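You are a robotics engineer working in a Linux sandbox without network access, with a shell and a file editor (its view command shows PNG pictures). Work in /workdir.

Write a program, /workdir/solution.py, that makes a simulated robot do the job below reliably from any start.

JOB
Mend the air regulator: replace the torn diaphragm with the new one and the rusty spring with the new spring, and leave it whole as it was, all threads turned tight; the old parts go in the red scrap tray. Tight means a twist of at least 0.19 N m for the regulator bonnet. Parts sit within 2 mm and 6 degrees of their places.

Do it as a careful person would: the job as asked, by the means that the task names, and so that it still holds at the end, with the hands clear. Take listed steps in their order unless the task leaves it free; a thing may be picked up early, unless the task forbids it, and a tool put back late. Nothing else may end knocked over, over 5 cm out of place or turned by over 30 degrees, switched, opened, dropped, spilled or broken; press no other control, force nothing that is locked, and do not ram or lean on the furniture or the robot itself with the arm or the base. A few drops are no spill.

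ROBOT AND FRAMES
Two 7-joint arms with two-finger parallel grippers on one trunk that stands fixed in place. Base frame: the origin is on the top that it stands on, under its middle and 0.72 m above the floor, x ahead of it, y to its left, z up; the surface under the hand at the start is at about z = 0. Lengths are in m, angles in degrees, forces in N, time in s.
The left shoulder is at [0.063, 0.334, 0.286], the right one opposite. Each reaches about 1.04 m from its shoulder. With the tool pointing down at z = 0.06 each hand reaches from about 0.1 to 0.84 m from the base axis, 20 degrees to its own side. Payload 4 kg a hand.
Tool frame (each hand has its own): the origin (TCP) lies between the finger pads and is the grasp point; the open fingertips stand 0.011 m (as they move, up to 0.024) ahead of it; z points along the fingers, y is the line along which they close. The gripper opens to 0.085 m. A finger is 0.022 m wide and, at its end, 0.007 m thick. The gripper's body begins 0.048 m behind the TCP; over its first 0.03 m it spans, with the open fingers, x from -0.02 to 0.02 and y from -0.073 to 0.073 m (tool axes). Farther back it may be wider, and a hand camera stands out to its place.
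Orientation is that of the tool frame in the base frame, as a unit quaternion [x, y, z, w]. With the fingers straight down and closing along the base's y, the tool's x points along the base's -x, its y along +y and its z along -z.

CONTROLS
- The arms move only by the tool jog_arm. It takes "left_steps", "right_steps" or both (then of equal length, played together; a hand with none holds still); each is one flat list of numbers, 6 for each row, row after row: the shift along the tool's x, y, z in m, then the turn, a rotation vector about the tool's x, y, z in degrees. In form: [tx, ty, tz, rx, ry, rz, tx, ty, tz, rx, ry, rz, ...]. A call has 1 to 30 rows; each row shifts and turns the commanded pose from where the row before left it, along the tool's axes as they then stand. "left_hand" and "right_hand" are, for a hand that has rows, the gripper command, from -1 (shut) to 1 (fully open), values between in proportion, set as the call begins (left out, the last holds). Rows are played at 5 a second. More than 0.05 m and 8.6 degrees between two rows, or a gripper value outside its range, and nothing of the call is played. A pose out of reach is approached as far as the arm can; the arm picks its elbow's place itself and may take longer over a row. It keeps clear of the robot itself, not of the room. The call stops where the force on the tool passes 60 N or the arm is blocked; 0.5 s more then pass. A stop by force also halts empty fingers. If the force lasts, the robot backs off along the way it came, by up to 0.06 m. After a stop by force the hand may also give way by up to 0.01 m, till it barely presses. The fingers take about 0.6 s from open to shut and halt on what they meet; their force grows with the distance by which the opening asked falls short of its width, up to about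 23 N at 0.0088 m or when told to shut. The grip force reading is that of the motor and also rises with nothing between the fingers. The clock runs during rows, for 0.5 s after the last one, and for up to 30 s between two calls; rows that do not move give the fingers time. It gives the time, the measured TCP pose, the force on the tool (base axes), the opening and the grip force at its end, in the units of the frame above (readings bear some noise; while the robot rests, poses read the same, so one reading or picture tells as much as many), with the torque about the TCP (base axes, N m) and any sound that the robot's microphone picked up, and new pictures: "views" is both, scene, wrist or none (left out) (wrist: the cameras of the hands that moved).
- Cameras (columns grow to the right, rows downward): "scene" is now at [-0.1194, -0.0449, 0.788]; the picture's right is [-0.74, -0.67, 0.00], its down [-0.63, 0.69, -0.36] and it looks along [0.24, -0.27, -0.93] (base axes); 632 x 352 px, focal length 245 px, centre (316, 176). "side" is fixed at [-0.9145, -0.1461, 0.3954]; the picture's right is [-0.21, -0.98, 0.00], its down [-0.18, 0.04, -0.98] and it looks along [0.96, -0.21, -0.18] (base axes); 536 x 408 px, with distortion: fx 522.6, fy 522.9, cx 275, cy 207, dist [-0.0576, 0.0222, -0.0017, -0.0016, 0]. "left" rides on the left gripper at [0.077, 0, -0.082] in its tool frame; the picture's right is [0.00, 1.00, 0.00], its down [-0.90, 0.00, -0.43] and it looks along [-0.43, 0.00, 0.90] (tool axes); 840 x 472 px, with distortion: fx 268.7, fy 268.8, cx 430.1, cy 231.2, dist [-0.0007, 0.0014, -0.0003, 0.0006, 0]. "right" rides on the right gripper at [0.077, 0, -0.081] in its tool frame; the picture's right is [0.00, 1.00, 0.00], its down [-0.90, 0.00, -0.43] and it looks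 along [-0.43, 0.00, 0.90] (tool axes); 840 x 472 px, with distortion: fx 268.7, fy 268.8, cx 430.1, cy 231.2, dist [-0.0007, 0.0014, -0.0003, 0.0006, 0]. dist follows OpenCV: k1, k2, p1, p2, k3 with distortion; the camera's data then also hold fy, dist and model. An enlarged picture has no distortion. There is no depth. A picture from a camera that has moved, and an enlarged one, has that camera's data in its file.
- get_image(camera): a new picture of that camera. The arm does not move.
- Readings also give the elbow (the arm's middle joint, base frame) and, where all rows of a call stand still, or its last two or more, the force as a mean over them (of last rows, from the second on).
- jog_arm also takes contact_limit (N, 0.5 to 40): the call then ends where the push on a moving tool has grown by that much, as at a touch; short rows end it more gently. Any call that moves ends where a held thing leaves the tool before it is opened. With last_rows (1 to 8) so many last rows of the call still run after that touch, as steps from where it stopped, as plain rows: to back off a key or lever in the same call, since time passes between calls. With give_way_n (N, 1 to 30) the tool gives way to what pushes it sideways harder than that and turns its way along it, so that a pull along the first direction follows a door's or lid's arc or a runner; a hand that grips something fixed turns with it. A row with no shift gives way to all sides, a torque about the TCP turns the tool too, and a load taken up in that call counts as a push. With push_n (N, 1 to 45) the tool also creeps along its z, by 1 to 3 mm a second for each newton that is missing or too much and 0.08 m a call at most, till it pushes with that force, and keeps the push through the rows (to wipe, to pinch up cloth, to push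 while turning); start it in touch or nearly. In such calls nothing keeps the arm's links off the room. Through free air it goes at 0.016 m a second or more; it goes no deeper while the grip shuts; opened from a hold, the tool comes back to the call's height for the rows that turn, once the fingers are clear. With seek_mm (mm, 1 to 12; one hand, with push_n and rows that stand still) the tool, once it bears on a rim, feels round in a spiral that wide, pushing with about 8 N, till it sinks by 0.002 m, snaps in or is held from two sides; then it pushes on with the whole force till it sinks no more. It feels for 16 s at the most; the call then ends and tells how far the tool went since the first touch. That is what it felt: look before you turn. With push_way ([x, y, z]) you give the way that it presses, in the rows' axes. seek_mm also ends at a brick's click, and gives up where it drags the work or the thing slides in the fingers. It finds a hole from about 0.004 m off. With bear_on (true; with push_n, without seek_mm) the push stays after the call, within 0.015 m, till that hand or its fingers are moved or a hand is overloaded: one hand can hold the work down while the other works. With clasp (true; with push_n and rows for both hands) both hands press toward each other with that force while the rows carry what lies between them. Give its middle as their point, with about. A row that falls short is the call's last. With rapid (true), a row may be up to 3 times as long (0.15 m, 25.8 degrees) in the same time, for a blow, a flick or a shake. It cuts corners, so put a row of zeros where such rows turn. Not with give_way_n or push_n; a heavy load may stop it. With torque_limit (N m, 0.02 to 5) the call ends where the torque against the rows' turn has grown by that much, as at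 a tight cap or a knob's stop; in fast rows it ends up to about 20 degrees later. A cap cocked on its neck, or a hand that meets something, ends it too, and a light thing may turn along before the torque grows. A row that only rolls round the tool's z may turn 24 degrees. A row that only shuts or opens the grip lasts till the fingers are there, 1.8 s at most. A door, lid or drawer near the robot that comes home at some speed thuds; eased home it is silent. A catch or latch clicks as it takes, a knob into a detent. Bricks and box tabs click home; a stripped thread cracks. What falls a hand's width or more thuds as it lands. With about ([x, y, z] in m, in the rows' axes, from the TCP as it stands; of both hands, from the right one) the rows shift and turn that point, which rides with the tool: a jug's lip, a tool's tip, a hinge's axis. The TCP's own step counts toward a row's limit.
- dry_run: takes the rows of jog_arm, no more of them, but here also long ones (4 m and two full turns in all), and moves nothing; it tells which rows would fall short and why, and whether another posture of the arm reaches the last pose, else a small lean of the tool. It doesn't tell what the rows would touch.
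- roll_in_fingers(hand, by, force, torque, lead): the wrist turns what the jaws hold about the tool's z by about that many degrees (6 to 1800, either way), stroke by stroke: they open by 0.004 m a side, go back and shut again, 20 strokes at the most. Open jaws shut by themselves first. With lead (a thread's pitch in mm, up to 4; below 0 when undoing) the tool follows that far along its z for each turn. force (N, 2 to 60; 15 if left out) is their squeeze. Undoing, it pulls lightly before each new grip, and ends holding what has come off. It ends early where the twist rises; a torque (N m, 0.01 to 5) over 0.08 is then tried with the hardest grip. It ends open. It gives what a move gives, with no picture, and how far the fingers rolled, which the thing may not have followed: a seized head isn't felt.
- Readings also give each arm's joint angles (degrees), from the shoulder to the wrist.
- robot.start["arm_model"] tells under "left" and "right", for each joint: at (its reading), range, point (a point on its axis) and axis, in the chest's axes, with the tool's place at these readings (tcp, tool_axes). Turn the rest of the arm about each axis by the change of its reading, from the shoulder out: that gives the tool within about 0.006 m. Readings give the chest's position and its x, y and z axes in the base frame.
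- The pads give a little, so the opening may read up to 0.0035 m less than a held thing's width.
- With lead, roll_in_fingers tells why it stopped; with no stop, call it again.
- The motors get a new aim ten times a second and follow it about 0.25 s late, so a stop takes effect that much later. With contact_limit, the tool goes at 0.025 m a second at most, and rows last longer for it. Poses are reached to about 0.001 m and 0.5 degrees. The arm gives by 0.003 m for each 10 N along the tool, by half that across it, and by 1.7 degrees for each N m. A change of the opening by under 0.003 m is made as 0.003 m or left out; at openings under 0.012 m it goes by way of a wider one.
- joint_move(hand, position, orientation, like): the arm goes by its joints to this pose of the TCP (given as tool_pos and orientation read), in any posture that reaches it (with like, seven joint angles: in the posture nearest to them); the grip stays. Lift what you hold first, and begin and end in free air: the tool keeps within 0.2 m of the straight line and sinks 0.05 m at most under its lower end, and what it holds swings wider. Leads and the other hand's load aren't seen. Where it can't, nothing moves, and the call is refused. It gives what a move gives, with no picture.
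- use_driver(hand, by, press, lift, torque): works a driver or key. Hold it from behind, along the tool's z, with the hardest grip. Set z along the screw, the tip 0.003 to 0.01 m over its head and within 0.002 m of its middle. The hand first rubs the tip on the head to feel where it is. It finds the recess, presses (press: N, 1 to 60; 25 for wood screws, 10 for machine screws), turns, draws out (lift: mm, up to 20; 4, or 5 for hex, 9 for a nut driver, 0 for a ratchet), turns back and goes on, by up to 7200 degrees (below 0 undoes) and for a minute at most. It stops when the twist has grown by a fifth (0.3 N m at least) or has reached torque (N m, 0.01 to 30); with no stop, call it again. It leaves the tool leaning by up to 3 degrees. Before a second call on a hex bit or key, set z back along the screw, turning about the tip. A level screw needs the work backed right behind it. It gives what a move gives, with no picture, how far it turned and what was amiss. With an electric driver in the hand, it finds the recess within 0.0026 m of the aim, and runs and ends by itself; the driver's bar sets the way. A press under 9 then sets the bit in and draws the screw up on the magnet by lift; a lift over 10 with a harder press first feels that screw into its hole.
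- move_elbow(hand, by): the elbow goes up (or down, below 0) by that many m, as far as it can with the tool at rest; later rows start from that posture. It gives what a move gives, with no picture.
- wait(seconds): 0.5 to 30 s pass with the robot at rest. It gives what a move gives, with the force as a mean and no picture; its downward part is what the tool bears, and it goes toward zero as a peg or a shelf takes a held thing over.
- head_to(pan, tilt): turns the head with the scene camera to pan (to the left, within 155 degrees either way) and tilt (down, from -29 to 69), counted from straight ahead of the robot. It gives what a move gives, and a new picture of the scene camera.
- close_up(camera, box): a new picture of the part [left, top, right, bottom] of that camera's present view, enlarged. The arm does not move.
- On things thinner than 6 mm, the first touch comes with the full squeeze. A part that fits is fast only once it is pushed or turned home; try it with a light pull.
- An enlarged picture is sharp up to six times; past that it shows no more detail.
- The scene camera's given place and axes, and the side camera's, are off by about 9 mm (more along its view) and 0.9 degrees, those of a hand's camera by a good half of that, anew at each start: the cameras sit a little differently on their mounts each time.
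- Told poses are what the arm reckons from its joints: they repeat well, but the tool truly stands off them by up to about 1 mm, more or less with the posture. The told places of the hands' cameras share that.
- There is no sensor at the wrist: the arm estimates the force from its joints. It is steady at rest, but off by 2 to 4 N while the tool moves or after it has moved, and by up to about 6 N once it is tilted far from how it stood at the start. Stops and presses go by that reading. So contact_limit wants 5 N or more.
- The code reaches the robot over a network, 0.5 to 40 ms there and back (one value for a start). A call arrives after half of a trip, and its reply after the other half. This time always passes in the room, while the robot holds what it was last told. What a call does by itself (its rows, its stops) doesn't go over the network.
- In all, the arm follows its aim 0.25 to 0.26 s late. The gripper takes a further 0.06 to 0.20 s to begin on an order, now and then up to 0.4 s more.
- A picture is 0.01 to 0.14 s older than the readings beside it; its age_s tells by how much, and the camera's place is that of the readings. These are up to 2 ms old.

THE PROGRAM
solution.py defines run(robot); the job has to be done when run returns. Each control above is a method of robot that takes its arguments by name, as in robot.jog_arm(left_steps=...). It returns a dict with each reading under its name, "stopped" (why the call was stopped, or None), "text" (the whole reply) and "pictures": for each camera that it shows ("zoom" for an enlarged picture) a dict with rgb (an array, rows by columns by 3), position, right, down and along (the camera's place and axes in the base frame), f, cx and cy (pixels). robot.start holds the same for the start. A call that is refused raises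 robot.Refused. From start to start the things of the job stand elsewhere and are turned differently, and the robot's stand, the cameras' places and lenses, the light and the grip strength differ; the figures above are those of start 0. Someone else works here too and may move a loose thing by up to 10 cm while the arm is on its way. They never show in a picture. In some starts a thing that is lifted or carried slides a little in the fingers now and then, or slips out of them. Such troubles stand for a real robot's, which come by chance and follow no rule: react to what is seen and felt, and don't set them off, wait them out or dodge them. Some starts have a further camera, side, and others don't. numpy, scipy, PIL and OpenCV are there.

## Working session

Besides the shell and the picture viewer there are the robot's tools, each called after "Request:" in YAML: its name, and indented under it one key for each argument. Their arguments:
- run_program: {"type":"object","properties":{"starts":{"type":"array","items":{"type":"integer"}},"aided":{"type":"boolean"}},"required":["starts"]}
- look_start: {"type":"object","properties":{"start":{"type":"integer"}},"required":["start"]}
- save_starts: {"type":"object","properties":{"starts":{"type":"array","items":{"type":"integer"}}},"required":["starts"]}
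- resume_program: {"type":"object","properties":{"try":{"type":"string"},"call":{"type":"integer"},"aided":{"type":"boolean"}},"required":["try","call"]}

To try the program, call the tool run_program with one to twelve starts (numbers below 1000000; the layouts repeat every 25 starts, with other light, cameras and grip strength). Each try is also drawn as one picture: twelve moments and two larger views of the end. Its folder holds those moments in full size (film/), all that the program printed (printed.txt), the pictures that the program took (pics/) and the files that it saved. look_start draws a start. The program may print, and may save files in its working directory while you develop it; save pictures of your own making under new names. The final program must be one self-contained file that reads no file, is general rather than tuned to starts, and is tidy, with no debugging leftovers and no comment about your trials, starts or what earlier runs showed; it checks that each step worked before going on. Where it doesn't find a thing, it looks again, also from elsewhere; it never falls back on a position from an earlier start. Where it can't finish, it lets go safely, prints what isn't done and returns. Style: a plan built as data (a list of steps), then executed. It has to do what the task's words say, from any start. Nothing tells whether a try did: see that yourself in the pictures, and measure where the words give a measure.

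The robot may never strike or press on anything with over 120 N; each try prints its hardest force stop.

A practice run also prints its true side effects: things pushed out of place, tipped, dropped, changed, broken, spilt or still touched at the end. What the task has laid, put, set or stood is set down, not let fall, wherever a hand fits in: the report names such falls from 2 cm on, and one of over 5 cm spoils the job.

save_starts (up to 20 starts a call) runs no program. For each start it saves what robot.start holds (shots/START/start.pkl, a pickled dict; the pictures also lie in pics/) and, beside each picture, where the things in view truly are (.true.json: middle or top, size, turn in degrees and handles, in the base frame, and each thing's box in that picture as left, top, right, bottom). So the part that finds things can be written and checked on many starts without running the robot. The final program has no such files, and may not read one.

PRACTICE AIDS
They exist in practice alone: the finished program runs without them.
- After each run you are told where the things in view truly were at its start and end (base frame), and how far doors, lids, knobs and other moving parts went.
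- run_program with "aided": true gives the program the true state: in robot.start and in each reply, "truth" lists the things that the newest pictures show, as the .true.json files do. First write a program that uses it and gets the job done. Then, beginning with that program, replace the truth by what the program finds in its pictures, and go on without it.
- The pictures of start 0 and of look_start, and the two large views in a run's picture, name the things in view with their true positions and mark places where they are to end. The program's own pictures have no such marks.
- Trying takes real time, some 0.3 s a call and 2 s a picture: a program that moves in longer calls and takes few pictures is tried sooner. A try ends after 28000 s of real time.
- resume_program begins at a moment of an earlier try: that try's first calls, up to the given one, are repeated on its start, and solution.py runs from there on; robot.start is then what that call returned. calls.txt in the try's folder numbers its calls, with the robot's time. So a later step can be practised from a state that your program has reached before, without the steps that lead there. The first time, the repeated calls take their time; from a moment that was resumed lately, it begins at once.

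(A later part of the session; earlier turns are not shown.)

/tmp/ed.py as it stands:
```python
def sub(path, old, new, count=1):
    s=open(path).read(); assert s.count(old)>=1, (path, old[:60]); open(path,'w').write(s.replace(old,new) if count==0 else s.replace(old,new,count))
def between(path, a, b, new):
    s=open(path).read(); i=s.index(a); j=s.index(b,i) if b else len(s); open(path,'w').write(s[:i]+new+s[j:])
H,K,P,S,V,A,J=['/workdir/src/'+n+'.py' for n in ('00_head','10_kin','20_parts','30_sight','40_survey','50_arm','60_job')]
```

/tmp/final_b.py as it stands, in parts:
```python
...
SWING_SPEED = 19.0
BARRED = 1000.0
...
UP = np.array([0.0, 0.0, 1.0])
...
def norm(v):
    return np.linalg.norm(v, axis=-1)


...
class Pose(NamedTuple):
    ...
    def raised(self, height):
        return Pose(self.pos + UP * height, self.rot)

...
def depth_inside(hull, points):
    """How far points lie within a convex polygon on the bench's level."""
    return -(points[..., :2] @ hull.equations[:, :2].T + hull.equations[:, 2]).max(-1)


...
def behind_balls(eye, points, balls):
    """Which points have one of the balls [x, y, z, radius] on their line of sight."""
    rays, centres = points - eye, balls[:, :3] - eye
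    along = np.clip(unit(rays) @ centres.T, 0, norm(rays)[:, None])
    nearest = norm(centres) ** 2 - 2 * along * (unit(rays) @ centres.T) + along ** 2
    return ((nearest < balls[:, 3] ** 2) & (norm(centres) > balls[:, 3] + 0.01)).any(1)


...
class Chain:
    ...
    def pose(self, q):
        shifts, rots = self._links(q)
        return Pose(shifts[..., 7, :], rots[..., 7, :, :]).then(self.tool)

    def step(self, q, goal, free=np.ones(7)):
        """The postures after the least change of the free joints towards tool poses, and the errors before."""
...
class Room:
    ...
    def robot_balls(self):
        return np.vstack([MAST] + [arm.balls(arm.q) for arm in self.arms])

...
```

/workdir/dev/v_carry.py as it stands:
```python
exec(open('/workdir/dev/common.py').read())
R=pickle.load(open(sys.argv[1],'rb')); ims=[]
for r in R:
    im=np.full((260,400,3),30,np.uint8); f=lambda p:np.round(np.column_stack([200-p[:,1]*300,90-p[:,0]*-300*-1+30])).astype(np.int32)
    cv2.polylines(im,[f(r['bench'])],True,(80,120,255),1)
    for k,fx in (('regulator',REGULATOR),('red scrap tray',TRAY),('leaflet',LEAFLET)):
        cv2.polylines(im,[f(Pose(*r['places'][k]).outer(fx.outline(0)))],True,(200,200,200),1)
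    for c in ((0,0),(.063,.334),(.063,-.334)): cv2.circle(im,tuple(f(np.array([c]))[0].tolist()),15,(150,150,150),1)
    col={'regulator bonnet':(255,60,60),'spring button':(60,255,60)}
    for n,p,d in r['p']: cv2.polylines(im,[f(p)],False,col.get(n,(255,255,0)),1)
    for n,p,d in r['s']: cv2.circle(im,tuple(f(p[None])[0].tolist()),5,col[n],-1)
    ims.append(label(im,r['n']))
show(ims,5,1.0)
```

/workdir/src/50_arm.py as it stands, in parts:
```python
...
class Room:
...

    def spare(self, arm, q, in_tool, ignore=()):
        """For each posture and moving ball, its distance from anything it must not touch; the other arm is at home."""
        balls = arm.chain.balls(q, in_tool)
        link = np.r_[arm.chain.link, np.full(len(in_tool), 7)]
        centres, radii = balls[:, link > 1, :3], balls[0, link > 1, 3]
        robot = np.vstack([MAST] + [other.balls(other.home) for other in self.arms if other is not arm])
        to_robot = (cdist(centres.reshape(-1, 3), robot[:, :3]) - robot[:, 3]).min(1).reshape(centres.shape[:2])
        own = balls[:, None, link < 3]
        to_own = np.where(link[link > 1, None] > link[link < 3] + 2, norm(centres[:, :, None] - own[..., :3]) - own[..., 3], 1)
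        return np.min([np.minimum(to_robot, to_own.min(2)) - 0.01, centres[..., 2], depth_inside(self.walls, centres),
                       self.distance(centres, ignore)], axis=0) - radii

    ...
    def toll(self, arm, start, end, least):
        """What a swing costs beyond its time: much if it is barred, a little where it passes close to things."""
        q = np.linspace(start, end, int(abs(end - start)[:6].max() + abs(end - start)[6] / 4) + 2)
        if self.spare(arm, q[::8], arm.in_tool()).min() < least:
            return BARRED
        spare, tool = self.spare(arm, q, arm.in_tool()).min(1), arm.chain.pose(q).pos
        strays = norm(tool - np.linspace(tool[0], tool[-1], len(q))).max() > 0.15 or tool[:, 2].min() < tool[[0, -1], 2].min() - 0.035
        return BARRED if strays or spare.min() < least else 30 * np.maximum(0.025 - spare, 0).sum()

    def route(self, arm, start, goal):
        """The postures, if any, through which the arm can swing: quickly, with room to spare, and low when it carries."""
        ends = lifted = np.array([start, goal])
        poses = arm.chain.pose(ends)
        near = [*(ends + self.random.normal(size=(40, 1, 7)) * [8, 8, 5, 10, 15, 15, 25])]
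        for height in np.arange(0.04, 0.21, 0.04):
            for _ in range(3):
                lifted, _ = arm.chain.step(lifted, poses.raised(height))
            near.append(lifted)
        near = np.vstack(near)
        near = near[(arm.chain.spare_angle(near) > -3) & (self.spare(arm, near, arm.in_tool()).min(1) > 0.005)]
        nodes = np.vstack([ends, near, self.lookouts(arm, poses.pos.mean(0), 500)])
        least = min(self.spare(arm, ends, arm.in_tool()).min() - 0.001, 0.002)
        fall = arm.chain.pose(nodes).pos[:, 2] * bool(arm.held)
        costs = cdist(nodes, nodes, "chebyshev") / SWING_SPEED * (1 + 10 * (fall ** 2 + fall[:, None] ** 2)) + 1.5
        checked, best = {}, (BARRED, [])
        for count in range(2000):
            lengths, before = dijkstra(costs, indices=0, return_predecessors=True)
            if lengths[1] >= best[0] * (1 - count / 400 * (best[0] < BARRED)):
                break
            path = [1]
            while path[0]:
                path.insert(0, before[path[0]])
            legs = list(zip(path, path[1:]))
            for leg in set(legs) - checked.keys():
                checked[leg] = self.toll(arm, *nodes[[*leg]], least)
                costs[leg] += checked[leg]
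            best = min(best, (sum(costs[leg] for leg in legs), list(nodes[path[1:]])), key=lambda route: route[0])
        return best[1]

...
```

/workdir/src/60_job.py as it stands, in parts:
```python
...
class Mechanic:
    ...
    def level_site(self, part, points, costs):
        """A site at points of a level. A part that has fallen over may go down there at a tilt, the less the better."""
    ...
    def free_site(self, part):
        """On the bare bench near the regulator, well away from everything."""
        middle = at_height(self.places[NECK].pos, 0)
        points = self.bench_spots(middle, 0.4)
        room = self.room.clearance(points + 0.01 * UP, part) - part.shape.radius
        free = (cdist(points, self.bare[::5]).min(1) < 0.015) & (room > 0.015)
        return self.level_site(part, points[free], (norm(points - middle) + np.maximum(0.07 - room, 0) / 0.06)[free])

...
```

View /tmp/m.png

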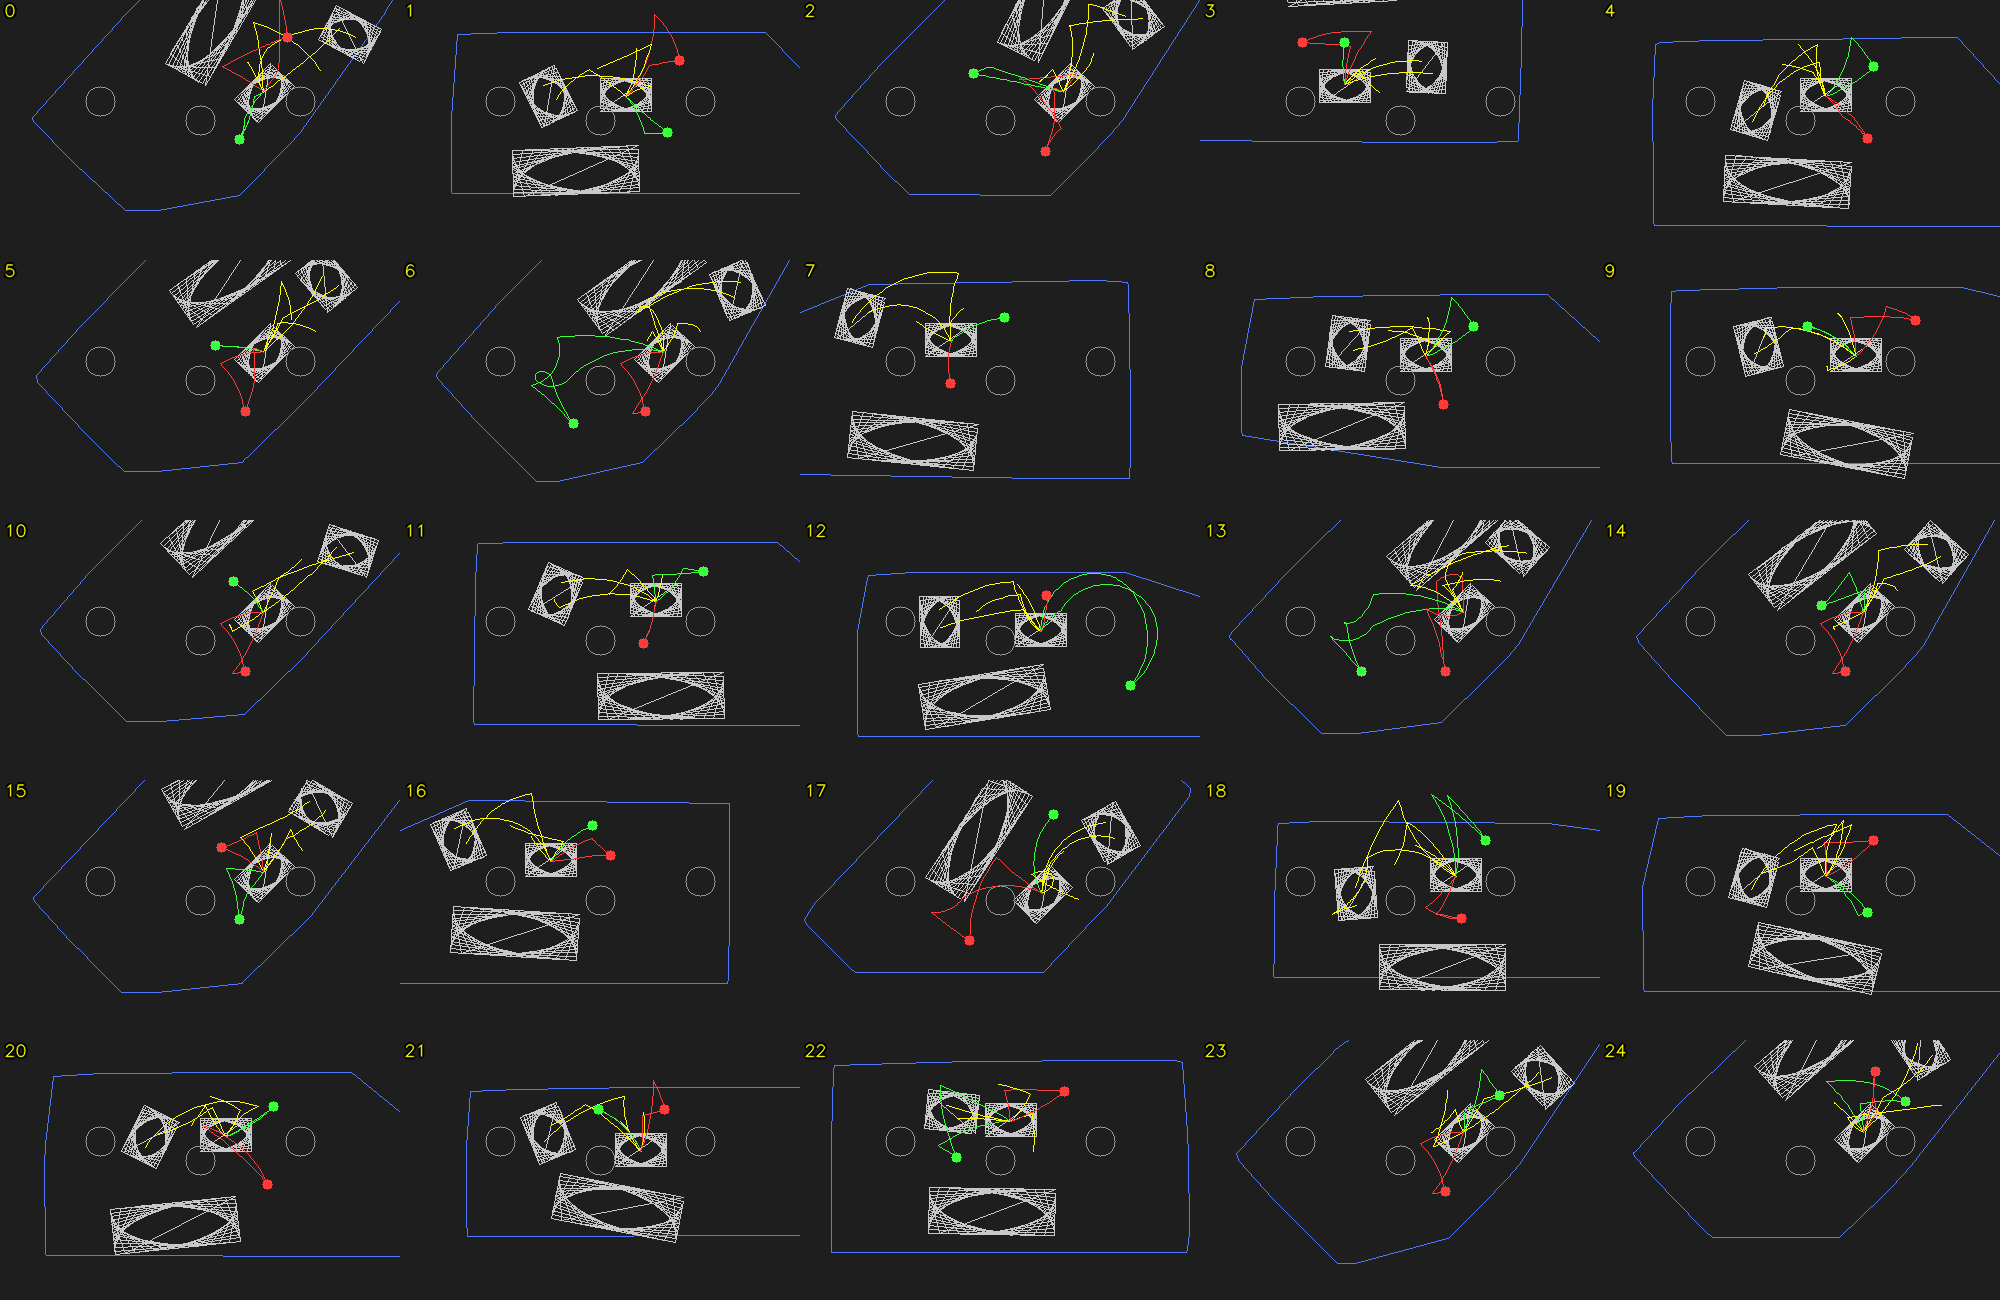

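```bash
cd /workdir; python - <<'E'
exec(open('/tmp/ed.py').read())
sub(A,'''    def spare(self, arm, q, in_tool, ignore=()):''','''    def brink(self, points):
        """How unwelcome it is to have a part this near the bench's edge, over which it could roll."""
        return (np.maximum(0.19 - depth_inside(self.bench, points), 0) / 0.07) ** 2

    def spare(self, arm, q, in_tool, ignore=()):''')
sub(A,'''        """What a swing costs beyond its time: much if it is barred, a little where it passes close to things."""''',
'''        """What a swing costs beyond its time: much if it is barred, a little where it passes close to things or carries near the edge."""''')
sub(A,'''        return BARRED if strays or spare.min() < least else 30 * np.maximum(0.025 - spare, 0).sum()''',
'''        risks = 30 * np.maximum(0.025 - spare, 0) + bool(arm.held) * self.brink(tool) / SWING_SPEED
        return BARRED if strays or spare.min() < least else risks.sum()''')
sub(A,'''        fall = arm.chain.pose(nodes).pos[:, 2] * bool(arm.held)
        costs = cdist(nodes, nodes, "chebyshev") / SWING_SPEED * (1 + 10 * (fall ** 2 + fall[:, None] ** 2)) + 1.5''',
'''        tool = arm.chain.pose(nodes).pos
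        risks = bool(arm.held) * (10 * tool[:, 2] ** 2 + self.brink(tool) / 2)
        costs = cdist(nodes, nodes, "chebyshev") / SWING_SPEED * (1 + risks + risks[:, None]) + 1.5''')
sub(A,'''        ends = lifted = np.array([start, goal])
        poses = arm.chain.pose(ends)
        near = [*(ends + self.random.normal(size=(40, 1, 7)) * [8, 8, 5, 10, 15, 15, 25])]
        for height in np.arange(0.04, 0.21, 0.04):
            for _ in range(3):
                lifted, _ = arm.chain.step(lifted, poses.raised(height))
            near.append(lifted)''','''        ends, lifted = np.array([start, goal]), np.linspace(start, goal, 5)
        poses = arm.chain.pose(lifted)
        poses = Pose(np.linspace(*poses.pos[[0, -1]], 5), poses.rot)
        near = [*(ends + self.random.normal(size=(40, 1, 7)) * [8, 8, 5, 10, 15, 15, 25])]
        for height in np.arange(0.02, 0.21, 0.03):
            for _ in range(3):
                lifted, _ = arm.chain.step(lifted, poses.raised(height))
            near.append(lifted)''')
sub(J,'''        return self.level_site(part, points[free], (norm(points - middle) + np.maximum(0.07 - room, 0) / 0.06)[free])''',
'''        costs = norm(points - middle) + np.maximum(0.07 - room, 0) / 0.06 + self.room.brink(points) / 4
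        return self.level_site(part, points[free], costs[free])''')
E
time OMP_NUM_THREADS=1 python dev/t_carry.py /tmp/carry1.pkl 2>&1 | tail -60;  python dev/v_carry.py /tmp/carry1.pkl
```

```text
1 r10:0.79 noroute 0 sim 479s swings 34 cpu 13
3 r-0:0.84 noroute 0 sim 423s swings 29 cpu 9
5 l20:0.54 noroute 0 sim 430s swings 31 cpu 9
6 l20:0.53 noroute 0 sim 447s swings 35 cpu 10
8 r10:0.79 noroute 0 sim 429s swings 33 cpu 11
11 l-0:0.88 noroute 0 sim 423s swings 33 cpu 9
13 l30:0.49 noroute 0 sim 504s swings 44 cpu 15
14 l20:0.54 noroute 0 sim 453s swings 32 cpu 9
15 l20:0.53 noroute 0 sim 426s swings 30 cpu 9
16 l30:0.86 noroute 0 sim 481s swings 45 cpu 22
19 r10:0.79 noroute 0 sim 458s swings 35 cpu 12
20 r10:0.79 noroute 0 sim 459s swings 32 cpu 11
21 r20:0.77 noroute 0 sim 510s swings 40 cpu 22
0 r40:0.43 noroute 0 sim 493s swings 40 cpu 8
2 l30:0.48 noroute 0 sim 487s swings 37 cpu 11
4 r10:0.79 noroute 0 sim 431s swings 33 cpu 12
7 l30:0.87 noroute 0 sim 430s swings 34 cpu 9
9 l10:0.63 noroute 0 sim 439s swings 35 cpu 9
10 l20:0.44 noroute 0 sim 423s swings 28 cpu 7
12 r20:0.66 noroute 0 sim 473s swings 40 cpu 42
17 l-0:0.26 noroute 0 sim 453s swings 32 cpu 18
18 r30:0.68 noroute 0 sim 538s swings 40 cpu 24
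22 l-0:0.85 noroute 0 sim 457s swings 39 cpu 11
23 l20:0.46 noroute 0 sim 446s swings 34 cpu 9
24 l30:0.40 noroute 0 sim 458s swings 32 cpu 8
0 neck 0.18 bonnet 0.22 button 0.29 carry 54s  <.05: 0.2 <.1: 1.6 <.15: 3.0 min 0.03 zmean 0.13 zmax 0.21
1 neck 0.21 bonnet 0.16 button 0.13 carry 32s  <.05: 0.0 <.1: 0.4 <.15: 4.6 min 0.06 zmean 0.12 zmax 0.21
2 neck 0.21 bonnet 0.18 button 0.17 carry 59s  <.05: 0.0 <.1: 0.0 <.15: 1.0 min 0.13 zmean 0.12 zmax 0.28
3 neck 0.19 bonnet 0.33 button 0.33 carry 24s  <.05: 0.0 <.1: 0.0 <.15: 0.0 min 0.17 zmean 0.10 zmax 0.16
4 neck 0.19 bonnet 0.31 button 0.13 carry 25s  <.05: 0.6 <.1: 2.0 <.15: 5.2 min 0.02 zmean 0.12 zmax 0.24
5 neck 0.21 bonnet 0.14 button 0.34 carry 28s  <.05: 0.0 <.1: 0.0 <.15: 1.0 min 0.13 zmean 0.12 zmax 0.23
6 neck 0.21 bonnet 0.26 button 0.16 carry 33s  <.05: 0.0 <.1: 1.0 <.15: 2.8 min 0.07 zmean 0.12 zmax 0.23
7 neck 0.19 bonnet 0.16 button 0.31 carry 32s  <.05: 0.0 <.1: 6.2 <.15: 15.4 min 0.08 zmean 0.11 zmax 0.17
8 neck 0.20 bonnet 0.21 button 0.13 carry 28s  <.05: 0.0 <.1: 0.4 <.15: 5.0 min 0.08 zmean 0.12 zmax 0.20
9 neck 0.23 bonnet 0.22 button 0.15 carry 35s  <.05: 0.0 <.1: 0.2 <.15: 2.0 min 0.08 zmean 0.11 zmax 0.18
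10 neck 0.20 bonnet 0.32 button 0.34 carry 24s  <.05: 0.0 <.1: 0.0 <.15: 1.2 min 0.11 zmean 0.10 zmax 0.17
11 neck 0.20 bonnet 0.27 button 0.16 carry 27s  <.05: 0.0 <.1: 0.0 <.15: 8.6 min 0.11 zmean 0.11 zmax 0.17
12 neck 0.20 bonnet 0.08 button 0.21 carry 48s  <.05: 0.2 <.1: 12.2 <.15: 27.4 min 0.04 zmean 0.12 zmax 0.26
13 neck 0.21 bonnet 0.31 button 0.15 carry 78s  <.05: 0.0 <.1: 0.0 <.15: 0.8 min 0.13 zmean 0.12 zmax 0.24
14 neck 0.23 bonnet 0.16 button 0.26 carry 47s  <.05: 0.0 <.1: 0.6 <.15: 1.8 min 0.08 zmean 0.11 zmax 0.23
15 neck 0.22 bonnet 0.33 button 0.16 carry 25s  <.05: 0.0 <.1: 0.0 <.15: 0.0 min 0.16 zmean 0.10 zmax 0.17
16 neck 0.20 bonnet 0.18 button 0.15 carry 54s  <.05: 0.0 <.1: 1.4 <.15: 9.6 min 0.07 zmean 0.11 zmax 0.17
17 neck 0.19 bonnet 0.10 button 0.31 carry 43s  <.05: 0.0 <.1: 0.6 <.15: 4.2 min 0.08 zmean 0.13 zmax 0.26
18 neck 0.18 bonnet 0.20 button 0.24 carry 50s  <.05: 0.0 <.1: 7.2 <.15: 19.0 min 0.07 zmean 0.10 zmax 0.19
19 neck 0.21 bonnet 0.26 button 0.22 carry 35s  <.05: 0.0 <.1: 0.0 <.15: 3.4 min 0.11 zmean 0.12 zmax 0.20
20 neck 0.21 bonnet 0.24 button 0.15 carry 30s  <.05: 0.0 <.1: 0.4 <.15: 4.4 min 0.08 zmean 0.13 zmax 0.22
21 neck 0.21 bonnet 0.07 button 0.16 carry 55s  <.05: 4.0 <.1: 13.8 <.15: 25.6 min 0.01 zmean 0.14 zmax 0.22
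22 neck 0.20 bonnet 0.16 button 0.32 carry 27s  <.05: 0.0 <.1: 0.6 <.15: 2.4 min 0.08 zmean 0.11 zmax 0.22
23 neck 0.21 bonnet 0.15 button 0.21 carry 37s  <.05: 0.0 <.1: 0.4 <.15: 3.2 min 0.07 zmean 0.11 zmax 0.22
24 neck 0.19 bonnet 0.29 button 0.34 carry 46s  <.05: 0.2 <.1: 0.8 <.15: 1.4 min 0.04 zmean 0.10 zmax 0.17
mean s 39.056 [np.float64(0.0), np.float64(0.2), np.float64(2.0), np.float64(6.1), np.float64(17.6)] 0.11569186595472251
real	2m54.236s
user	5m30.280s
sys	0m4.733s
```

View /tmp/m.png

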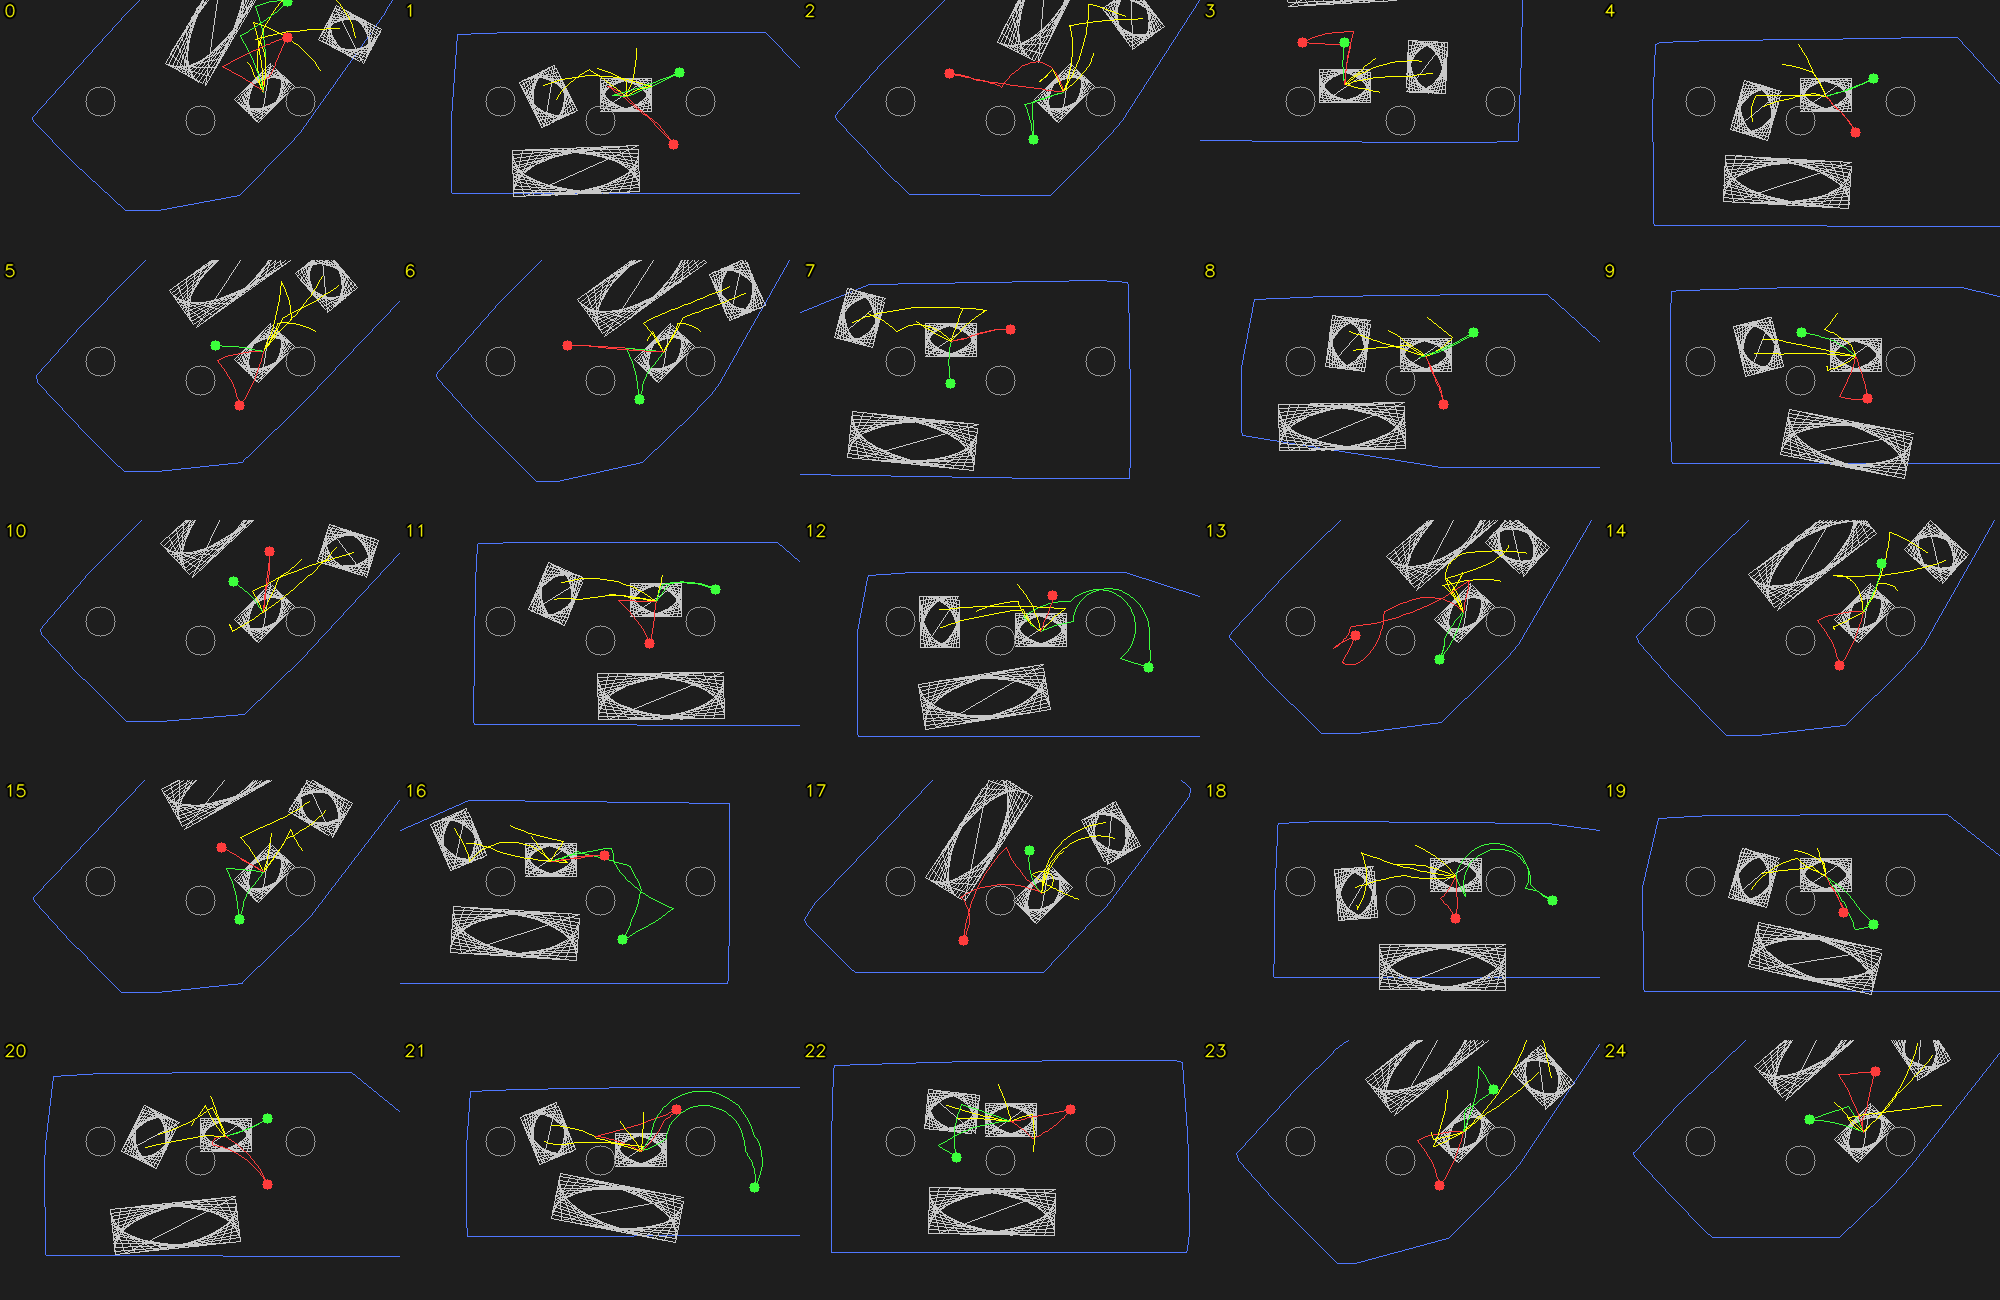

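```bash
cd /workdir; python - <<'E'
exec(open('/tmp/ed.py').read())
sub(J,'''        costs = norm(points - middle) + np.maximum(0.07 - room, 0) / 0.06 + self.room.brink(points) / 4
''','''        detour = behind_balls(middle + 0.1 * UP, points + 0.1 * UP, self.room.robot_balls() + [0, 0, 0, 0.01])
        costs = 2 * norm(points - middle) + detour + np.maximum(0.07 - room, 0) / 0.06 + self.room.brink(points) / 4
''')
sub(J,'''"""On the bare bench near the regulator, well away from everything."""''','''"""On the bare bench, a short straight way from the regulator and well away from everything, the edge above all."""''')
E
time OMP_NUM_THREADS=1 python dev/t_carry.py /tmp/carry2.pkl 2>&1 | tail -60;  python dev/v_carry.py /tmp/carry2.pkl
```

```text
1 r10:0.79 noroute 0 sim 478s swings 34 cpu 13
3 r-0:0.84 noroute 0 sim 407s swings 29 cpu 9
5 l20:0.54 noroute 0 sim 427s swings 29 cpu 9
6 l20:0.53 noroute 0 sim 437s swings 33 cpu 10
8 r10:0.79 noroute 0 sim 429s swings 33 cpu 13
10 l20:0.44 noroute 0 sim 423s swings 28 cpu 8
12 r20:0.66 noroute 0 sim 455s swings 36 cpu 15
14 l20:0.54 noroute 0 sim 453s swings 32 cpu 10
16 l30:0.86 noroute 0 sim 446s swings 39 cpu 11
18 r30:0.68 noroute 0 sim 464s swings 35 cpu 19
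20 r10:0.79 noroute 0 sim 460s swings 33 cpu 14
22 l-0:0.88 noroute 0 sim 454s swings 40 cpu 12
23 l20:0.46 noroute 0 sim 447s swings 34 cpu 9
0 r40:0.44 noroute 0 sim 477s swings 38 cpu 9
2 l30:0.48 noroute 0 sim 484s swings 37 cpu 11
4 r10:0.79 noroute 0 sim 444s swings 35 cpu 12
7 l30:0.87 noroute 0 sim 435s swings 37 cpu 12
9 l10:0.63 noroute 0 sim 436s swings 35 cpu 10
11 l-0:0.88 noroute 0 sim 421s swings 32 cpu 12
13 l30:0.48 noroute 0 sim 491s swings 39 cpu 12
15 l20:0.53 noroute 0 sim 426s swings 30 cpu 10
17 l-0:0.21 noroute 0 sim 463s swings 34 cpu 22
19 r10:0.79 noroute 0 sim 437s swings 34 cpu 13
21 r30:0.81 noroute 0 sim 485s swings 40 cpu 24
24 l30:0.40 noroute 0 sim 458s swings 32 cpu 9
0 neck 0.18 bonnet 0.22 button 0.14 carry 38s  <.05: 0.2 <.1: 1.6 <.15: 3.6 min 0.03 zmean 0.11 zmax 0.18
1 neck 0.21 bonnet 0.16 button 0.13 carry 32s  <.05: 0.0 <.1: 0.4 <.15: 4.6 min 0.06 zmean 0.12 zmax 0.21
2 neck 0.21 bonnet 0.20 button 0.16 carry 58s  <.05: 0.0 <.1: 0.0 <.15: 1.0 min 0.13 zmean 0.11 zmax 0.25
3 neck 0.19 bonnet 0.35 button 0.33 carry 22s  <.05: 0.0 <.1: 0.0 <.15: 0.0 min 0.17 zmean 0.10 zmax 0.16
4 neck 0.19 bonnet 0.31 button 0.23 carry 29s  <.05: 0.6 <.1: 2.0 <.15: 4.0 min 0.02 zmean 0.12 zmax 0.24
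5 neck 0.21 bonnet 0.14 button 0.33 carry 28s  <.05: 0.0 <.1: 0.0 <.15: 1.0 min 0.13 zmean 0.12 zmax 0.23
6 neck 0.21 bonnet 0.14 button 0.21 carry 30s  <.05: 0.0 <.1: 1.0 <.15: 3.6 min 0.07 zmean 0.11 zmax 0.23
7 neck 0.19 bonnet 0.31 button 0.20 carry 31s  <.05: 0.0 <.1: 1.0 <.15: 6.6 min 0.07 zmean 0.11 zmax 0.20
8 neck 0.20 bonnet 0.21 button 0.13 carry 28s  <.05: 0.0 <.1: 0.4 <.15: 5.0 min 0.08 zmean 0.12 zmax 0.20
9 neck 0.23 bonnet 0.24 button 0.17 carry 35s  <.05: 0.0 <.1: 0.2 <.15: 1.6 min 0.08 zmean 0.11 zmax 0.18
10 neck 0.20 bonnet 0.32 button 0.34 carry 24s  <.05: 0.0 <.1: 0.0 <.15: 1.2 min 0.11 zmean 0.10 zmax 0.17
11 neck 0.20 bonnet 0.27 button 0.14 carry 28s  <.05: 0.0 <.1: 0.0 <.15: 7.6 min 0.11 zmean 0.11 zmax 0.17
12 neck 0.20 bonnet 0.08 button 0.23 carry 32s  <.05: 1.2 <.1: 3.4 <.15: 14.0 min 0.04 zmean 0.13 zmax 0.26
13 neck 0.21 bonnet 0.17 button 0.15 carry 72s  <.05: 0.0 <.1: 0.0 <.15: 0.8 min 0.13 zmean 0.11 zmax 0.22
14 neck 0.23 bonnet 0.16 button 0.26 carry 47s  <.05: 0.0 <.1: 0.6 <.15: 1.8 min 0.08 zmean 0.11 zmax 0.23
15 neck 0.22 bonnet 0.33 button 0.16 carry 25s  <.05: 0.0 <.1: 0.0 <.15: 0.0 min 0.16 zmean 0.10 zmax 0.17
16 neck 0.20 bonnet 0.18 button 0.30 carry 36s  <.05: 0.0 <.1: 1.4 <.15: 9.4 min 0.07 zmean 0.11 zmax 0.17
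17 neck 0.19 bonnet 0.29 button 0.32 carry 42s  <.05: 0.0 <.1: 0.6 <.15: 3.0 min 0.08 zmean 0.11 zmax 0.18
18 neck 0.18 bonnet 0.20 button 0.26 carry 33s  <.05: 0.0 <.1: 0.6 <.15: 4.2 min 0.08 zmean 0.12 zmax 0.22
19 neck 0.21 bonnet 0.26 button 0.11 carry 30s  <.05: 0.0 <.1: 0.0 <.15: 6.4 min 0.11 zmean 0.12 zmax 0.20
20 neck 0.21 bonnet 0.24 button 0.28 carry 33s  <.05: 0.0 <.1: 0.4 <.15: 4.4 min 0.08 zmean 0.12 zmax 0.22
21 neck 0.21 bonnet 0.09 button 0.16 carry 46s  <.05: 5.4 <.1: 12.6 <.15: 21.0 min -0.00 zmean 0.12 zmax 0.20
22 neck 0.20 bonnet 0.18 button 0.32 carry 26s  <.05: 0.0 <.1: 0.6 <.15: 2.4 min 0.08 zmean 0.11 zmax 0.22
23 neck 0.21 bonnet 0.15 button 0.18 carry 37s  <.05: 0.0 <.1: 0.4 <.15: 3.2 min 0.07 zmean 0.11 zmax 0.22
24 neck 0.19 bonnet 0.29 button 0.34 carry 46s  <.05: 0.2 <.1: 0.8 <.15: 1.4 min 0.04 zmean 0.10 zmax 0.17
mean s 35.408 [np.float64(0.0), np.float64(0.3), np.float64(1.1), np.float64(4.5), np.float64(15.0)] 0.11170221796009833
real	2m42.232s
user	5m8.452s
sys	0m5.651s
```

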